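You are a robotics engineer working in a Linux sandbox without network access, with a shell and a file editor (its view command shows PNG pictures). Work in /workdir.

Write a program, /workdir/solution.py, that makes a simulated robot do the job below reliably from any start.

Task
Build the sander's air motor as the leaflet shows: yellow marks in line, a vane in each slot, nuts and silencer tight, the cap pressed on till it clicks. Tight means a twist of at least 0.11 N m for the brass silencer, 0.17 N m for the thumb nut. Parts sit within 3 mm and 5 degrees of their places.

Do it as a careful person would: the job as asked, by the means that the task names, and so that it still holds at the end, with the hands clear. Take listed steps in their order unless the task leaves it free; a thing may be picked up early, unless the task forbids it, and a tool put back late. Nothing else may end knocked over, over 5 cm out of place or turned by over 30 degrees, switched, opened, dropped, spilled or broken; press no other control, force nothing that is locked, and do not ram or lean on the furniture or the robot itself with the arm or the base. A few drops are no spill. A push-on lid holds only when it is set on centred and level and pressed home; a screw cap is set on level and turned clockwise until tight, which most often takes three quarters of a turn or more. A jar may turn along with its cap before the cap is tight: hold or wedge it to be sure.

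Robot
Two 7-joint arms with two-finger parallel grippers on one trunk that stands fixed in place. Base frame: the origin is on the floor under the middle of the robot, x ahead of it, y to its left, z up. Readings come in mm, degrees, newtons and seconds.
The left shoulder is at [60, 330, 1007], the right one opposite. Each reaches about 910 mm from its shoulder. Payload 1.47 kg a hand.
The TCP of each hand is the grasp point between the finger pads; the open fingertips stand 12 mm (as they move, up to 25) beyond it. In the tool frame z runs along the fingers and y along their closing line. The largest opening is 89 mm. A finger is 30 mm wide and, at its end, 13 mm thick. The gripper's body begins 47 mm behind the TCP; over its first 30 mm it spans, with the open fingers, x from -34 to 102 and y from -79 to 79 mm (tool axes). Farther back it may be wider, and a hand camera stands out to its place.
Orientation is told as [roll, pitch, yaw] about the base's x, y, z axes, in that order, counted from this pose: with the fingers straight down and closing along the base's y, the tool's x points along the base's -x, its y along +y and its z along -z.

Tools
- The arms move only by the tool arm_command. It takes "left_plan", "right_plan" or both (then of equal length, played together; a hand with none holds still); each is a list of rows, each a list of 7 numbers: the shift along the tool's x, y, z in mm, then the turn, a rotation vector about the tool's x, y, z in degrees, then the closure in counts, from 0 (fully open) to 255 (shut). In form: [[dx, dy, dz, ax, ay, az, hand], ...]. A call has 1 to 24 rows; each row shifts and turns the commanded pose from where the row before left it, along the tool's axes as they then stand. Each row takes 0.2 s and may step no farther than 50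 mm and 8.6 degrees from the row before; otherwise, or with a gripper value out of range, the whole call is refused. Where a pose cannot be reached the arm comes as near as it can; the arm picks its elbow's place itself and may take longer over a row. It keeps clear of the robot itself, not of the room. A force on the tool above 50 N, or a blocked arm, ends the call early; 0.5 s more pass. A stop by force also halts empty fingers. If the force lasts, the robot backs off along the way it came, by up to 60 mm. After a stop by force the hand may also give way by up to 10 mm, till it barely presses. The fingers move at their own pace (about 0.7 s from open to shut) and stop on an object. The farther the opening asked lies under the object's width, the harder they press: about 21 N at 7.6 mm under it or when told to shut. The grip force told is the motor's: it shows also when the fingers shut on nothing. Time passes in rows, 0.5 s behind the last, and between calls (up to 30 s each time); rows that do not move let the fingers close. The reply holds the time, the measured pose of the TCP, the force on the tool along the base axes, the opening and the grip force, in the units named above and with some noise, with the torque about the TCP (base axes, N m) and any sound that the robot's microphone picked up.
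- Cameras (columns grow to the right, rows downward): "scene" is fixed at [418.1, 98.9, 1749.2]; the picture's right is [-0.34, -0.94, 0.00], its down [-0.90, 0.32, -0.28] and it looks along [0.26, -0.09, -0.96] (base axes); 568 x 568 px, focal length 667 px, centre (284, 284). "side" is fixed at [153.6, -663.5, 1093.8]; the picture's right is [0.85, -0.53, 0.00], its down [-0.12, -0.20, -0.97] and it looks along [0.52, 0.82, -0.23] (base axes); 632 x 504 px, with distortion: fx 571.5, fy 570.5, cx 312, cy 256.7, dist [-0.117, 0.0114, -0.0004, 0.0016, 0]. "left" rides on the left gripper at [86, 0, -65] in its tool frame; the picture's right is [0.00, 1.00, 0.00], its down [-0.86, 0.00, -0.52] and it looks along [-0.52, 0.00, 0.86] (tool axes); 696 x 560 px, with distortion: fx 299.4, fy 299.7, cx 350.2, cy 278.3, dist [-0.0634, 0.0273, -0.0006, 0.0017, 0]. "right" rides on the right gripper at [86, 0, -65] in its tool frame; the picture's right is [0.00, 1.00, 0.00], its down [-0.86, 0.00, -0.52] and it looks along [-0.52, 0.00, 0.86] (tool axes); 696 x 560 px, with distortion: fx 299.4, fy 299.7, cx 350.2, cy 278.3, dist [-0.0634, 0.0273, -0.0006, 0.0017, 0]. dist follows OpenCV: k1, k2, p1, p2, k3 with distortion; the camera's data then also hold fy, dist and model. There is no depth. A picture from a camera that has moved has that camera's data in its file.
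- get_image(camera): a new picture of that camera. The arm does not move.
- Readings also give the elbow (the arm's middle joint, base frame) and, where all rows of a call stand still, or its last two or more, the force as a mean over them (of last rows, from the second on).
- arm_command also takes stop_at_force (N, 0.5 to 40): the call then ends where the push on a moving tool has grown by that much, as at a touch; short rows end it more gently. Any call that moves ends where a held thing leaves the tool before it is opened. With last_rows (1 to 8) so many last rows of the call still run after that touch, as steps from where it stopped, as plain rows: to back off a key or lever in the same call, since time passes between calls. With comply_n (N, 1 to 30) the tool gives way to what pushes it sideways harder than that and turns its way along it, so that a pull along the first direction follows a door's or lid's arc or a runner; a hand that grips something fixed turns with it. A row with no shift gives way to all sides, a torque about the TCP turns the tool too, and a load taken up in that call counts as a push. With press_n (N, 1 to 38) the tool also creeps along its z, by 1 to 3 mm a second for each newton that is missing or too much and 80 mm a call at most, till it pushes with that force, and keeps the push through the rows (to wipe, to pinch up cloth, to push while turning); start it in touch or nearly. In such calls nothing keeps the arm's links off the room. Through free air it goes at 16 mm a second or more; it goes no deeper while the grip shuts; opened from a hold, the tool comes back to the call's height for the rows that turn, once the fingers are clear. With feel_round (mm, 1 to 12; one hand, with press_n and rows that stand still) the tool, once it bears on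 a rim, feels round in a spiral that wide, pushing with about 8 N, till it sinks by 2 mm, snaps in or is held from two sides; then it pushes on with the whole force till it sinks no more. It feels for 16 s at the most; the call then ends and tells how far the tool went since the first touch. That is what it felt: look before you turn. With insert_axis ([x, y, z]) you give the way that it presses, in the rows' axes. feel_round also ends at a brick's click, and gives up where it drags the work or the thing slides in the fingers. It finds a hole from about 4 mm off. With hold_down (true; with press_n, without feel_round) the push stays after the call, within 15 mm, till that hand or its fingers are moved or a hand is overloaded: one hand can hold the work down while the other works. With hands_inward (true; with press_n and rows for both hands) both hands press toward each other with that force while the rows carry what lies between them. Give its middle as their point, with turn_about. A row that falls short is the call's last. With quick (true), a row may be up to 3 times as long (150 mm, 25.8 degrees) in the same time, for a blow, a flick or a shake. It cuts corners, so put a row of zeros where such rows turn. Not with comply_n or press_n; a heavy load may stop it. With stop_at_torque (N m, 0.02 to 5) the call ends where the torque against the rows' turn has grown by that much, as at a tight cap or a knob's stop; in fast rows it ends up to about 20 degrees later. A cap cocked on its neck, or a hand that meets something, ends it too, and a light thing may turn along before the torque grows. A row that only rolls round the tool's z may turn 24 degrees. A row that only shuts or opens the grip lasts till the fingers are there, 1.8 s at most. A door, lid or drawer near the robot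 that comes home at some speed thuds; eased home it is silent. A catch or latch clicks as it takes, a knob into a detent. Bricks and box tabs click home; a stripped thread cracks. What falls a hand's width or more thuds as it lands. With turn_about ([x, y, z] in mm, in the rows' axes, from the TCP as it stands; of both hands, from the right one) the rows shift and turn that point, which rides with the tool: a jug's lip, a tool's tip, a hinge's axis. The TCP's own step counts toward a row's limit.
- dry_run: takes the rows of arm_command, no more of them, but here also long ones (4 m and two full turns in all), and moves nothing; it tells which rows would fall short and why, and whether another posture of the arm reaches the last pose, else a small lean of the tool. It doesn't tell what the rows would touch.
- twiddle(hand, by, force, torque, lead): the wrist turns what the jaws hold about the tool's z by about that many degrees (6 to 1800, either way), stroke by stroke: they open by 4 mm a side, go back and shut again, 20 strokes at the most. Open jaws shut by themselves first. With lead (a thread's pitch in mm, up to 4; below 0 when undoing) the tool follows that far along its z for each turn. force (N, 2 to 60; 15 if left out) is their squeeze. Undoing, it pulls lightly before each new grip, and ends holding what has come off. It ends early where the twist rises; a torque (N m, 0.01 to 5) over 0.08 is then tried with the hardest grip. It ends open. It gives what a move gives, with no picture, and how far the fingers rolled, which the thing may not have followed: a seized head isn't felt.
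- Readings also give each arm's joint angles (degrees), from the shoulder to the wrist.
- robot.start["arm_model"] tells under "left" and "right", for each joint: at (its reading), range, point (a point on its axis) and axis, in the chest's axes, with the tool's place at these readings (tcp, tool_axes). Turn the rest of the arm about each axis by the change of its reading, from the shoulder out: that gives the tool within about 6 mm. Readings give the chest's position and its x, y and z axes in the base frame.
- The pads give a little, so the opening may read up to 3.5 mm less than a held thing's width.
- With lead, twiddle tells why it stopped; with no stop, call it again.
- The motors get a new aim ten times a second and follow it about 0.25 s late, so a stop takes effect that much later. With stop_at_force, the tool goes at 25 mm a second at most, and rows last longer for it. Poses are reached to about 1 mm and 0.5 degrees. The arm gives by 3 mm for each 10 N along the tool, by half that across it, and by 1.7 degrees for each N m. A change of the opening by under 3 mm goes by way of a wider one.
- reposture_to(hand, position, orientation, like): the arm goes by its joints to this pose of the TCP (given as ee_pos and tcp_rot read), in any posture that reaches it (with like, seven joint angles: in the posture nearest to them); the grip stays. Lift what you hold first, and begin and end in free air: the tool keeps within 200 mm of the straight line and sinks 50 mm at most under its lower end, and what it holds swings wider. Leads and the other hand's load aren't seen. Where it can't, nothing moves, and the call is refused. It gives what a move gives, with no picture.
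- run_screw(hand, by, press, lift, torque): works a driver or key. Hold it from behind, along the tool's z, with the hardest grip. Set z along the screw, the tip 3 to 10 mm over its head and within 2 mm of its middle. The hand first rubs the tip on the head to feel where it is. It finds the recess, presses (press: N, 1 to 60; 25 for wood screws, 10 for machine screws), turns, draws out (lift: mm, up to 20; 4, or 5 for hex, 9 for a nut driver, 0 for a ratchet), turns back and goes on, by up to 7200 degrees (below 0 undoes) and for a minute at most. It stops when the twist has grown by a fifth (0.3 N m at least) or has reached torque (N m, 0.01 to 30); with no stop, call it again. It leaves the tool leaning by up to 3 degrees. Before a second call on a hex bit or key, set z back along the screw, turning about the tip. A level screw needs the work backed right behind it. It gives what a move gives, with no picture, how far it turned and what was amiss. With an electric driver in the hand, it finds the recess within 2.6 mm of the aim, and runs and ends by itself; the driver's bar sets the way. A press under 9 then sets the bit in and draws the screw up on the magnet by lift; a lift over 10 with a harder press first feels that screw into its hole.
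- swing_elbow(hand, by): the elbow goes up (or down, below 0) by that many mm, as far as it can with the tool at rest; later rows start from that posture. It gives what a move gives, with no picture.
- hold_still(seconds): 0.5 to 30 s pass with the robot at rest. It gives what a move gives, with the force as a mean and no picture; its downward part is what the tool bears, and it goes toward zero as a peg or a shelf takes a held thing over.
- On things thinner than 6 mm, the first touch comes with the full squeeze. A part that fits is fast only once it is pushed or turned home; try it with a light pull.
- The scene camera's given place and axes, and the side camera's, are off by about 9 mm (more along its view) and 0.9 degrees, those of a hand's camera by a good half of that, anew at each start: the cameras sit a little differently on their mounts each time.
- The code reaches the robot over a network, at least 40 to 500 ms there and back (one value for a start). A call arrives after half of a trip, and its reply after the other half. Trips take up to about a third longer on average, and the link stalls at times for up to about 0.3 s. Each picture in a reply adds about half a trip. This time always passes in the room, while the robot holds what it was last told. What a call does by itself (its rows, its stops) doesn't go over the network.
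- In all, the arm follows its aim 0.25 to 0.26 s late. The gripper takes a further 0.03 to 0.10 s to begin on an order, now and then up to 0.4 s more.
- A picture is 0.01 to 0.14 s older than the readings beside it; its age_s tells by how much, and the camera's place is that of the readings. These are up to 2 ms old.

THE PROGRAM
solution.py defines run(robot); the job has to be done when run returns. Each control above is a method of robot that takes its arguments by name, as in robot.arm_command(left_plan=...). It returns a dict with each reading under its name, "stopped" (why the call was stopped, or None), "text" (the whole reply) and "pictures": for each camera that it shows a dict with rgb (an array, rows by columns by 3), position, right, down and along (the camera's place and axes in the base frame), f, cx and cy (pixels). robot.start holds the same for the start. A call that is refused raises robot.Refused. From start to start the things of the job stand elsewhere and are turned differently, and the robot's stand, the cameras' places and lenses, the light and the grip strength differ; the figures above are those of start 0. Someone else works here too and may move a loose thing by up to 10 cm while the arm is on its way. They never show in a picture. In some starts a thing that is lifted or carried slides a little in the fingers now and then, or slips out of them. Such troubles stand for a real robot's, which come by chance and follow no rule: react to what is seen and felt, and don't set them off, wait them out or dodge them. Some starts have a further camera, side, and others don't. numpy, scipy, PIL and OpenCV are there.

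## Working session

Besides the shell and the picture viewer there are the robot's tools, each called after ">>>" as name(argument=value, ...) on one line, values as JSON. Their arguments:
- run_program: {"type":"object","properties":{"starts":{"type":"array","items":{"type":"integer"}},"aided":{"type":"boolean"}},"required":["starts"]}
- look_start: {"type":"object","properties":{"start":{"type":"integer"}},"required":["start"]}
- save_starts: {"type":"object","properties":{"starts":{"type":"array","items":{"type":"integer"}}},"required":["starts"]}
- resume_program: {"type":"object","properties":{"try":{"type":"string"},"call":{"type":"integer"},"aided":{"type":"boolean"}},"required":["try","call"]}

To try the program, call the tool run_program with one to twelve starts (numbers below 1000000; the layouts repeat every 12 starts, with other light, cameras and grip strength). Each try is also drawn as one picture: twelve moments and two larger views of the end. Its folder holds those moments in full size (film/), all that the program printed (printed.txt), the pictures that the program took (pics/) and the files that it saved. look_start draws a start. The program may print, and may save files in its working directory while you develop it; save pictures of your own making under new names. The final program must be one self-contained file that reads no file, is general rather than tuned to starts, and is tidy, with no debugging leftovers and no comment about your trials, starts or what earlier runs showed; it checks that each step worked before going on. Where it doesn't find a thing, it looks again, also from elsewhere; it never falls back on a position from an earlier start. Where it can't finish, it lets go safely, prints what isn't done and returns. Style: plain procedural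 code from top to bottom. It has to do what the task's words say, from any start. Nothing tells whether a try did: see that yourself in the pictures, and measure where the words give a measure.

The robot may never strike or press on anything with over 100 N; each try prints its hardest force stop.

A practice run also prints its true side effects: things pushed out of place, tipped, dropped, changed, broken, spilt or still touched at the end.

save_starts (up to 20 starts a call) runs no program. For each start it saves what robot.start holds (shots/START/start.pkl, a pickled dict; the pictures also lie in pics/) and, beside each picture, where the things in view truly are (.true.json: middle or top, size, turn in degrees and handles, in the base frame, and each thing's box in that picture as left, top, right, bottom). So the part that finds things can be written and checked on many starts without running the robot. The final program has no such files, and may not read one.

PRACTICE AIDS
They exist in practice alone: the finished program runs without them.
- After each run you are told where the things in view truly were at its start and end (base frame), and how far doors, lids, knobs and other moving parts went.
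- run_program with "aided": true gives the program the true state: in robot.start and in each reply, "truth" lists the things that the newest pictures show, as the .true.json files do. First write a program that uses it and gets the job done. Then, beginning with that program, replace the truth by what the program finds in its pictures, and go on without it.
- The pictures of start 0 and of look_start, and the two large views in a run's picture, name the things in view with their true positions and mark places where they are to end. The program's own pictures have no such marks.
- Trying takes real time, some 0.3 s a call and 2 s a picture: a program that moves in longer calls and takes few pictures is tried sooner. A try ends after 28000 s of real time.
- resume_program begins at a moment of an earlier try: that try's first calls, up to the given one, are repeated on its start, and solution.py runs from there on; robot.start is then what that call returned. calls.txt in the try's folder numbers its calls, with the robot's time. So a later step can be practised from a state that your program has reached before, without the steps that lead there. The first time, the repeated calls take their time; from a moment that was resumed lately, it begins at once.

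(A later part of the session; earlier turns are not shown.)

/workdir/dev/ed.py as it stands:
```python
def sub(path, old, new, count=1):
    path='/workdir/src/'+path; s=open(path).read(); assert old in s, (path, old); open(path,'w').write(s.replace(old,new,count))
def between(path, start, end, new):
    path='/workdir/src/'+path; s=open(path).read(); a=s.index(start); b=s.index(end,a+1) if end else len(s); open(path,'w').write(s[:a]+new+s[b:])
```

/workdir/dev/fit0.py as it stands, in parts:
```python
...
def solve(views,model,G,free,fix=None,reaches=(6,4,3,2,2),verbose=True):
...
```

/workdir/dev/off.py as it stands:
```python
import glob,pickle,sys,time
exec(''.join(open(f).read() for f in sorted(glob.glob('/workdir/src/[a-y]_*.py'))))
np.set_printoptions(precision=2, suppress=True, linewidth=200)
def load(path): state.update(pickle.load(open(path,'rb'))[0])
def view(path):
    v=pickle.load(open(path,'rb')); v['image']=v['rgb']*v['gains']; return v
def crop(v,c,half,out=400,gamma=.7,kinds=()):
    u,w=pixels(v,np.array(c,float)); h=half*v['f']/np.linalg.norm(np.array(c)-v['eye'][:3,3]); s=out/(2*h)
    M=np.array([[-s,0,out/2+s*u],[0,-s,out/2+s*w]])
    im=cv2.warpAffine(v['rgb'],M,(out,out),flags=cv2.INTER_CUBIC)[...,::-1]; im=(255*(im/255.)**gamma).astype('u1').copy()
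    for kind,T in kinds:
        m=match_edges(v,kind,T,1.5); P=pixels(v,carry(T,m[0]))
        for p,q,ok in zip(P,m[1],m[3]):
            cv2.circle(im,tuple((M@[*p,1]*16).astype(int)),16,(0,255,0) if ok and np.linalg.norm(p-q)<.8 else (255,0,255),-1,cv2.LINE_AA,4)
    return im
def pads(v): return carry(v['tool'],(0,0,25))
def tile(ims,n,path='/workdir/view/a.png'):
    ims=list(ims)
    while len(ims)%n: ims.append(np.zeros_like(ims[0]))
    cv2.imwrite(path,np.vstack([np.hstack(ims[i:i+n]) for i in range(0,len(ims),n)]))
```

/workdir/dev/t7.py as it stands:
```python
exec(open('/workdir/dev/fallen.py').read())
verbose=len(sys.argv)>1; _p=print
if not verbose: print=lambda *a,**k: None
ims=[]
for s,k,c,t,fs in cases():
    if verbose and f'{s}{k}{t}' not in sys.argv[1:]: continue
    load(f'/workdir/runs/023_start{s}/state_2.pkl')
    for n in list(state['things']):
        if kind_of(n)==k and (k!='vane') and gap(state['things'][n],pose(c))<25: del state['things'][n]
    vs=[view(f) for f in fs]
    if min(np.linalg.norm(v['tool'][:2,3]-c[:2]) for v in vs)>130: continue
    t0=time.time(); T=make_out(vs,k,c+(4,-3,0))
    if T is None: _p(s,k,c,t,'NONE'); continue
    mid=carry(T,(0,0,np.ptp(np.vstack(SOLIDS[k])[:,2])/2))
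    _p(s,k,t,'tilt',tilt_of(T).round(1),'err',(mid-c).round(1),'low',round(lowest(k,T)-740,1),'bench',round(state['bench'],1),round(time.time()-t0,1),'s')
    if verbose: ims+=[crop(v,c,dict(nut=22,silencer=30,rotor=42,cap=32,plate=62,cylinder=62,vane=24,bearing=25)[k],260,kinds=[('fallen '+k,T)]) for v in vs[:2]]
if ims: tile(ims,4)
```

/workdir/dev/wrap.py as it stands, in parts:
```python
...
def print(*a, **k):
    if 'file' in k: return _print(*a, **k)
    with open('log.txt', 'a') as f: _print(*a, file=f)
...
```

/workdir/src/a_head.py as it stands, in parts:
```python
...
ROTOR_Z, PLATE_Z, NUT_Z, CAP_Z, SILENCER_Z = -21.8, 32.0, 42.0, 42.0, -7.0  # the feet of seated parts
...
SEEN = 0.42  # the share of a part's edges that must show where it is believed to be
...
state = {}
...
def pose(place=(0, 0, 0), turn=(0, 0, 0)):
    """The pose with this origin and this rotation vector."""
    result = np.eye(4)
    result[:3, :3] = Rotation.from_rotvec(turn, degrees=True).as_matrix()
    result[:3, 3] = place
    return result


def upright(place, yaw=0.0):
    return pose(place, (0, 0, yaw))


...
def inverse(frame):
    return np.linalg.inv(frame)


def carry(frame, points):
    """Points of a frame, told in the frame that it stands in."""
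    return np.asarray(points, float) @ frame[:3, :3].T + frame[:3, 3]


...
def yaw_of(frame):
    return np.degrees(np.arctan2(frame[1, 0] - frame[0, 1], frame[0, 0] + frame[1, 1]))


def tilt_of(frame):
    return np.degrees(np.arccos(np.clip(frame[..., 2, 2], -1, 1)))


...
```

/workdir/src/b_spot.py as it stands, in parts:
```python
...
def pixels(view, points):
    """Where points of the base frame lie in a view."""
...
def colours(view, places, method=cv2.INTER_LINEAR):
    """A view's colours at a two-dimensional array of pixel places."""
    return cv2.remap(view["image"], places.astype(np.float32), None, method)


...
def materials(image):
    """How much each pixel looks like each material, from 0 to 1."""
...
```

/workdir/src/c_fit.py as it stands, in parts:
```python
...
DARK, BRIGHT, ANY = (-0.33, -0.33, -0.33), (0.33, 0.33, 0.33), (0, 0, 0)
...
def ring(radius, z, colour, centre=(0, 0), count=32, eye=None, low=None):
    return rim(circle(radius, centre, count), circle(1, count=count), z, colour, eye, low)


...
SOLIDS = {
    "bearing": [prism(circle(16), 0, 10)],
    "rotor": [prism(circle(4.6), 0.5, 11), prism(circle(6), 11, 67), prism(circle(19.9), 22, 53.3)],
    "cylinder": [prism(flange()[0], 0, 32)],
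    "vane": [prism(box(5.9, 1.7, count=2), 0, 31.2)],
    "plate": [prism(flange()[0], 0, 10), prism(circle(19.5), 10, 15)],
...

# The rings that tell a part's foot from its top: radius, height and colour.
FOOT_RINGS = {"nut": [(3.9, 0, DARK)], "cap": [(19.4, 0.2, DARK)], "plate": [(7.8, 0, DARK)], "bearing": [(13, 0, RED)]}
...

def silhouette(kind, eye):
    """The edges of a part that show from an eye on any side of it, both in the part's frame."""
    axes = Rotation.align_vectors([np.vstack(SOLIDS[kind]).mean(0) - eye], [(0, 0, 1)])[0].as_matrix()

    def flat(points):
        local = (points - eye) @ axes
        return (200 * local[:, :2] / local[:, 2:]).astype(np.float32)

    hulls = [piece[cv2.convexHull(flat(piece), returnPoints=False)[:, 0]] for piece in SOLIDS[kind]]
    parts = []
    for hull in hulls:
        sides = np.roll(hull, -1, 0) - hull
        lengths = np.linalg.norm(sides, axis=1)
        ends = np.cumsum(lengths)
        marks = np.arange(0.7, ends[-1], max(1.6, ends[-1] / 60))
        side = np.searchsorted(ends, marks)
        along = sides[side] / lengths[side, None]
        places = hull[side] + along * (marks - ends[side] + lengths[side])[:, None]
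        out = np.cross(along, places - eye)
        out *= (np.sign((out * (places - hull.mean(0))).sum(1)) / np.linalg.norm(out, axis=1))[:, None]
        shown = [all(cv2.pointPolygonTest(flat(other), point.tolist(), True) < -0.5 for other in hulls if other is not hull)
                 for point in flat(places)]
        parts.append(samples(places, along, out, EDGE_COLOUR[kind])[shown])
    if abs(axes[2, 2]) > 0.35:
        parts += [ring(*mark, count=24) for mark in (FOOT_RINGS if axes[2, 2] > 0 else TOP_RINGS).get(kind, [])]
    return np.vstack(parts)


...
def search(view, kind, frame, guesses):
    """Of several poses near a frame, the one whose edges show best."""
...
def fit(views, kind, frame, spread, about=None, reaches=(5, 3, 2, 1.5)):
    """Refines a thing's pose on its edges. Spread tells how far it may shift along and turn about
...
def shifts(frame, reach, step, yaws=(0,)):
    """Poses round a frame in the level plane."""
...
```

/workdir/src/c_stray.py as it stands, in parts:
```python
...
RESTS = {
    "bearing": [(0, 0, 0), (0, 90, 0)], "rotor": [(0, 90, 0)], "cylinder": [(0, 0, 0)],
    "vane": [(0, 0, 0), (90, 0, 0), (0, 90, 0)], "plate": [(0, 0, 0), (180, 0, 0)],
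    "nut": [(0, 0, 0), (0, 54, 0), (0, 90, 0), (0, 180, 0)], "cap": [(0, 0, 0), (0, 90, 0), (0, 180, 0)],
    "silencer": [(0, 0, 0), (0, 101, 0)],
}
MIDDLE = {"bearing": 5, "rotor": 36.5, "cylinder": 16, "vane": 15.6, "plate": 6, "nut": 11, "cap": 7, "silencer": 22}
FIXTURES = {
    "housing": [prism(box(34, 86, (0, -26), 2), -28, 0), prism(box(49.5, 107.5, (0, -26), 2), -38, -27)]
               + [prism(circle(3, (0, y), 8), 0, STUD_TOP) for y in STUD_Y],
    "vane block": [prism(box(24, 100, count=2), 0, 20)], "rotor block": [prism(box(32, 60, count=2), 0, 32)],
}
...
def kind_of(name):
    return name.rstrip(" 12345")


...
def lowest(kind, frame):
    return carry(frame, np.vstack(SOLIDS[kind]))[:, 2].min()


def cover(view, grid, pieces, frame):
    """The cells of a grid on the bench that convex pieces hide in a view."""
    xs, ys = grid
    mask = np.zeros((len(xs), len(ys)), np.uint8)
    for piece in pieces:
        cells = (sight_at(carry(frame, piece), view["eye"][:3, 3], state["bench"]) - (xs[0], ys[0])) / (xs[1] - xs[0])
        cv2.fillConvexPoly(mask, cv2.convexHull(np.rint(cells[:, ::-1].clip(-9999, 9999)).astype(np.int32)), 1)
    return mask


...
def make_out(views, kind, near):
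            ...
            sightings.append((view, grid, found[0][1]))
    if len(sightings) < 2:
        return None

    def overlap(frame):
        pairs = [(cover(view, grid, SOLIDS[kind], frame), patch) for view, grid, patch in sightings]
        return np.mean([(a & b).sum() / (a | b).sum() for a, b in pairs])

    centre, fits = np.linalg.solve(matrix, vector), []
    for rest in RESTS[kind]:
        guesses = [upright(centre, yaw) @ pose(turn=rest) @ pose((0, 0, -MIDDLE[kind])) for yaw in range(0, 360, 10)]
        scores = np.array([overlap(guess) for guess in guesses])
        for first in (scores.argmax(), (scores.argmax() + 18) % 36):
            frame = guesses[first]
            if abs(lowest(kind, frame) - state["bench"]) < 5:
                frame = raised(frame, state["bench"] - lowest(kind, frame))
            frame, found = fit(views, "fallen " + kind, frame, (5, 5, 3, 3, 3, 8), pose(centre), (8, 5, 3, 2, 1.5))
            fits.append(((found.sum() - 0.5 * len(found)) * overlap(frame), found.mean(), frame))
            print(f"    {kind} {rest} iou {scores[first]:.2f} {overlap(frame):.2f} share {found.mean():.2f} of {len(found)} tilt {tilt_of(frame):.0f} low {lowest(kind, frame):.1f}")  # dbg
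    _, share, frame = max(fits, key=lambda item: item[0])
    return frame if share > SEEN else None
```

```bash
cd /workdir; export OMP_NUM_THREADS=1; python3 - <<'E'
exec(open('/workdir/dev/ed.py').read())
between('c_fit.py','# The rings that tell','def silhouette','''# The holes that tell a part's foot from its top: radius and height.
FOOT_HOLES = {"nut": (3.9, 0), "cap": (19.4, 0.2), "plate": (7.8, 0)}
TOP_HOLES = {"nut": (3.65, 18), "plate": (16.7, 14)}


''')
between('c_fit.py','    if abs(axes[2, 2]) > 0.35:','    return np.vstack(parts)','''    holes = FOOT_HOLES if axes[2, 2] > 0 else TOP_HOLES
    if kind in holes and abs(axes[2, 2]) > 0.35:
        parts.append(ring(*holes[kind], DARK, count=40, eye=eye))
    if kind == "cylinder":
        parts.append(ring(24.1, 32, DARK, (2.7, 0)))
''')
between('c_stray.py','    centre, fits = np.linalg.solve',None,'''    centre, fits = np.linalg.solve(matrix, vector), []
    for rest in RESTS[kind]:
        lying = pose(turn=rest) @ pose((0, 0, -MIDDLE[kind]))
        z = floor_at(centre) - lowest(kind, lying)
        resting = (*np.linalg.solve(matrix[:2, :2], vector[:2] - matrix[:2, 2] * z), z)
        for place, spread, trust in ((resting, (5, 5, 0.1, 0.1, 0.1, 8), 1), (centre, (5, 5, 5, 5, 5, 8), 0.75)):
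            best = max(range(0, 360, 10), key=lambda yaw: overlap(upright(place, yaw) @ lying))
            for yaw in (best, best + 180):
                frame, found = fit(views, "fallen " + kind, upright(place, yaw) @ lying, spread, pose(place), (8, 5, 3, 2, 1.5))
                fits.append((trust * (found.sum() - 0.4 * len(found)) * overlap(frame), found.mean(), frame))
                print(f"    {kind} {rest} {trust} score {fits[-1][0]:.0f} iou {overlap(frame):.2f} share {found.mean():.2f} of {len(found)} tilt {tilt_of(frame):.0f} low {lowest(kind, frame):.1f}")  # dbg
    _, share, frame = max(fits, key=lambda item: item[0])
    return frame if share > SEEN else None
''')
sub('c_stray.py','''def cover(''','''def floor_at(place):
    """The height of whatever is known to lie at a spot of the bench."""
    heights = [state["bench"]]
    for name, frame in state["things"].items():
        for piece in {**SOLIDS, **FIXTURES}[kind_of(name)]:
            points = carry(frame, piece).astype(np.float32)
            if cv2.pointPolygonTest(cv2.convexHull(points[:, :2].copy()), place[:2].tolist(), False) > 0:
                heights.append(points[:, 2].max())
    return float(max(heights))


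def cover(''')
E
python3 dev/t7.py | grep -v "^0 "; python3 dev/t7.py 7cap180 3cap0 3rotor90 | grep -v "cap (0, 90, 0" | uniq
```

```text
3 nut 180 tilt 180.0 err [-0.2  0.3 -0.1] low -0.0 bench 739.9 2.0 s
3 nut 90 tilt 90.0 err [ 1.3  0.5 -1. ] low -0.2 bench 739.9 2.3 s
3 cap 0 tilt 0.0 err [ 0.6  1.  -0.9] low -0.1 bench 739.9 1.4 s
3 vane 90 tilt 90.0 err [ 0.6  0.2 -0.2] low -0.1 bench 739.9 1.3 s
3 plate 0 tilt 0.0 err [-0.2  0.6 -0.7] low -0.2 bench 739.9 1.5 s
3 silencer 101 tilt 101.0 err [-1.1  0.5 -0.5] low -0.1 bench 739.9 1.5 s
3 rotor [576. 247. 760.] 90 NONE
3 cylinder 180 tilt 0.0 err [-0.1 -0.5 -0.2] low -0.2 bench 739.9 0.5 s
3 vane 90 tilt 90.0 err [-0.4 -0.3 -0.4] low -0.1 bench 739.9 1.0 s
7 nut 180 tilt 180.0 err [ 0.   0.2 -0.1] low 0.0 bench 740.0 2.3 s
7 nut 180 tilt 180.0 err [ 1.6 -2.1 -0.1] low 0.0 bench 740.0 2.1 s
7 vane 90 tilt 90.0 err [ 0.3 -0.6 -0.3] low -0.0 bench 740.0 1.1 s
7 cap 180 tilt 180.0 err [0.5 0.1 0.3] low 0.1 bench 740.0 1.1 s
7 vane 90 tilt 90.0 err [-0.4 -0.6 -0.1] low 20.0 bench 740.0 1.1 s
7 plate 180 tilt 180.0 err [ 0.3 -1.2 -0.5] low 0.0 bench 740.0 1.6 s
7 rotor 90 tilt 90.0 err [-0.3  0.4 -0.1] low -0.0 bench 740.0 1.1 s
7 silencer 102 tilt 101.0 err [ 0.   1.4 -0.4] low -0.0 bench 740.0 2.1 s
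10 nut 54 tilt 54.0 err [ 1.1 -0.7  0.2] low -0.1 bench 739.9 3.0 s
10 vane 90 tilt 90.0 err [-0.   0.2 -0.4] low -0.1 bench 739.9 1.5 s
10 cap 0 tilt 0.0 err [ 0.7  0.7 -0.8] low -0.0 bench 739.9 1.6 s
10 plate 0 tilt 0.0 err [-0.7 -0.8 -0.6] low -0.1 bench 739.9 1.5 s
10 cylinder [642. 174. 769.] 90 NONE
10 rotor 91 tilt 90.0 err [ 0.   0.4 -0.2] low -0.1 bench 739.9 1.1 s
10 silencer 101 tilt 101.0 err [ 0.4  0.4 -0.5] low -0.1 bench 739.9 2.0 s
    cap (0, 0, 0) 1 score 89 iou 0.93 share 0.93 of 180 tilt 0 low 739.9
    cap (0, 0, 0) 1 score 87 iou 0.93 share 0.92 of 180 tilt 0 low 739.9
    cap (0, 0, 0) 0.75 score 67 iou 0.93 share 0.93 of 180 tilt 1 low 739.5
    cap (0, 0, 0) 0.75 score 66 iou 0.93 share 0.92 of 180 tilt 1 low 739.5
    cap (0, 180, 0) 1 score 15 iou 0.90 share 0.47 of 248 tilt 180 low 739.9
    cap (0, 180, 0) 1 score 18 iou 0.89 share 0.48 of 249 tilt 180 low 739.9
    cap (0, 180, 0) 0.75 score 53 iou 0.93 share 0.71 of 247 tilt 179 low 737.4
    cap (0, 180, 0) 0.75 score 49 iou 0.93 share 0.68 of 249 tilt 179 low 737.5
3 cap 0 tilt 0.0 err [ 0.6  1.  -0.9] low -0.1 bench 739.9 1.4 s
    rotor (0, 90, 0) 1 score -21 iou 0.38 share 0.19 of 258 tilt 90 low 749.9
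    rotor (0, 90, 0) 1 score -23 iou 0.38 share 0.17 of 260 tilt 90 low 749.9
    rotor (0, 90, 0) 0.75 score -14 iou 0.34 share 0.18 of 260 tilt 91 low 756.3
    rotor (0, 90, 0) 0.75 score -15 iou 0.35 share 0.18 of 260 tilt 93 low 754.3
3 rotor [576. 247. 760.] 90 NONE
    cap (0, 0, 0) 1 score -2 iou 0.91 share 0.39 of 180 tilt 0 low 740.0
    cap (0, 0, 0) 1 score -8 iou 0.91 share 0.35 of 180 tilt 0 low 740.0
    cap (0, 0, 0) 0.75 score 55 iou 0.92 share 0.84 of 180 tilt 1 low 742.2
    cap (0, 0, 0) 0.75 score 55 iou 0.92 share 0.84 of 180 tilt 1 low 742.3
    cap (0, 180, 0) 1 score 86 iou 0.93 share 0.77 of 249 tilt 180 low 740.1
    cap (0, 180, 0) 0.75 score 64 iou 0.93 share 0.77 of 249 tilt 179 low 740.2
7 cap 180 tilt 180.0 err [0.5 0.1 0.3] low 0.1 bench 740.0 1.1 s
```

```bash
cd /workdir; export OMP_NUM_THREADS=1; cat runs/0*/trace.txt | grep -oP "J7 \S+ \K[a-z].*" | sed 's/heard:.*//; s/[0-9.]\+/N/g' | sort | uniq -c | sort -rn | head -12; cat > /tmp/m.py <<'E'
exec(open('/workdir/dev/off.py').read())
import os
ims=[]
for s in (5,6,7,10,11):
    d=f'/workdir/runs/022_start{s}/'
    have=sorted(int(f[1:5]) for f in os.listdir(d) if f[0]=='v'); out=[]
    for k in range(5,10):
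        if not os.path.exists(d+f'state_{k}.pkl'): continue
        st,n=pickle.load(open(d+f'state_{k}.pkl','rb')); state.update(st)
        v=view(d+f'v{n:04d}.pkl'); H=state['housing']['right']
        rotor,found=fit([v],'slots',search(v,'slots',H@upright((0,0,ROTOR_Z),159),shifts(H@upright((0,0,ROTOR_Z),159),1,1,np.arange(-36,36,3))),(3,3,.03,.01,.01,4))
        a=yaw_of(inverse(H)@rotor)
        vals=[materials(colours(v,pixels(v,carry(rotor@upright((0,0,0),72*j),np.linspace((11,0,52.8),(18,0,52.8),8)))[None]))['brown'].mean() for j in range(5)]
        out.append(f"{a:.0f} {found.mean():.2f} {np.round(vals,1)}")
        if s in (7,10) and k in (5,7,9): ims.append(crop(v,carry(H,(0,0,32)),35,190))
    print(s,' | '.join(out))
tile(ims,6)
E
python3 /tmp/m.py
```

```text
     86 stopped in row N (right hand): the force on the tool changed by as much as was asked; the commanded pose now lies on the row's line, as far along as the tool got stopped in row N (right hand):the force on the tool changed by as much as was asked; the commanded pose now lies on the row's line, as far along as the tool got
     82 stopped in row N (left hand): the force on the tool changed by as much as was asked; the commanded pose now lies on the row's line, as far along as the tool got stopped in row N (left hand):the force on the tool changed by as much as was asked; the commanded pose now lies on the row's line, as far along as the tool got
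     18 the twist at the wrist rose to the torque asked for fingers rolled:N strokes:N
     10 stopped in row N (left hand): the torque grew by the amount asked; the commanded pose is now the measured one stopped in row N (left hand):the torque grew by the amount asked; the commanded pose is now the measured one
      7 stopped in row N (right hand): it sank and bears again, or is held from two sides; the commanded pose is now the measured one the right tool went since the first touch:[-N, -N, -N] stopped in row N (right hand):it sank and bears again, or is held from two sides; the commanded pose is now the measured one
      4 stopped in row N (right hand): the torque grew by the amount asked; the commanded pose is now the measured one stopped in row N (right hand):the torque grew by the amount asked; the commanded pose is now the measured one
      4 stopped in row N (right hand): the arm was blocked (hand on something outside); the commanded pose is now the measured one the right wrist leant on something, up to N N: stops so far:N stopped in row N (right hand):the arm was blocked (hand on something outside); the commanded pose is now the measured one
      3 stopped in row N (right hand): the held thing left the tool; the commanded pose is now the measured one stopped in row N (right hand):the held thing left the tool; the commanded pose is now the measured one
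      2 stopped in row N (right hand): the arm was blocked (hand on something outside); the commanded pose is now the measured one the right wrist leant on something, up to N N: hardest press of base, trunk or arm so far:N N stops so far:N stopped in row N (right hand):the arm was blocked (hand on something outside); the commanded pose is now the measured one
      2 stopped in row N (right hand): it sank and bears again, or is held from two sides; the commanded pose is now the measured one the right tool went since the first touch:[N, N, -N] stopped in row N (right hand):it sank and bears again, or is held from two sides; the commanded pose is now the measured one
      2 stopped in row N (left hand): the held thing left the tool; the commanded pose is now the measured one stopped in row N (left hand):the held thing left the tool; the commanded pose is now the measured one
      1 the jaws are shut, and hold nothing fingers rolled:N strokes:N
5 156 1.00 [0.7 0.  0.  0.  0. ] | 159 1.00 [0.8 0.  0.  0.  1. ] | 157 0.96 [0.8 0.  0.  1.  1. ] | 158 1.00 [0.8 0.  1.  1.  1. ] | 159 1.00 [0.8 1.  1.  1.  1. ]
6 158 1.00 [0.8 0.  0.  0.  0. ] | 156 1.00 [0.8 0.  0.  0.  1. ] | 156 1.00 [0.8 0.  0.  1.  1. ] | 159 1.00 [0.8 0.  1.  1.  1. ] | 157 1.00 [0.8 1.  1.  1.  1. ]
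7 159 1.00 [0.9 0.  0.  0.  0. ] | 156 1.00 [0.9 0.  0.  0.  1. ] | 158 1.00 [0.9 0.  0.  1.  1. ] | 156 1.00 [0.9 0.  1.  1.  1. ] | 157 1.00 [0.9 1.  1.  1.  1. ]
10 156 0.79 [0.8 0.  0.  0.  0. ] | 156 0.88 [0.8 0.  0.  0.  1. ] | 157 0.92 [0.8 0.  0.  1.  1. ] | 157 0.98 [0.8 0.  1.  1.  1. ] | 156 1.00 [0.8 1.  1.  1.  1. ]
11 156 1.00 [0.9 0.  0.  0.  0. ] | 156 1.00 [0.8 0.  0.  0.  1. ] | 156 1.00 [0.9 0.  0.  1.  1. ] | 157 1.00 [0.9 0.  1.  1.  1. ] | 156 1.00 [0.9 1.  1.  1.  1. ]
```

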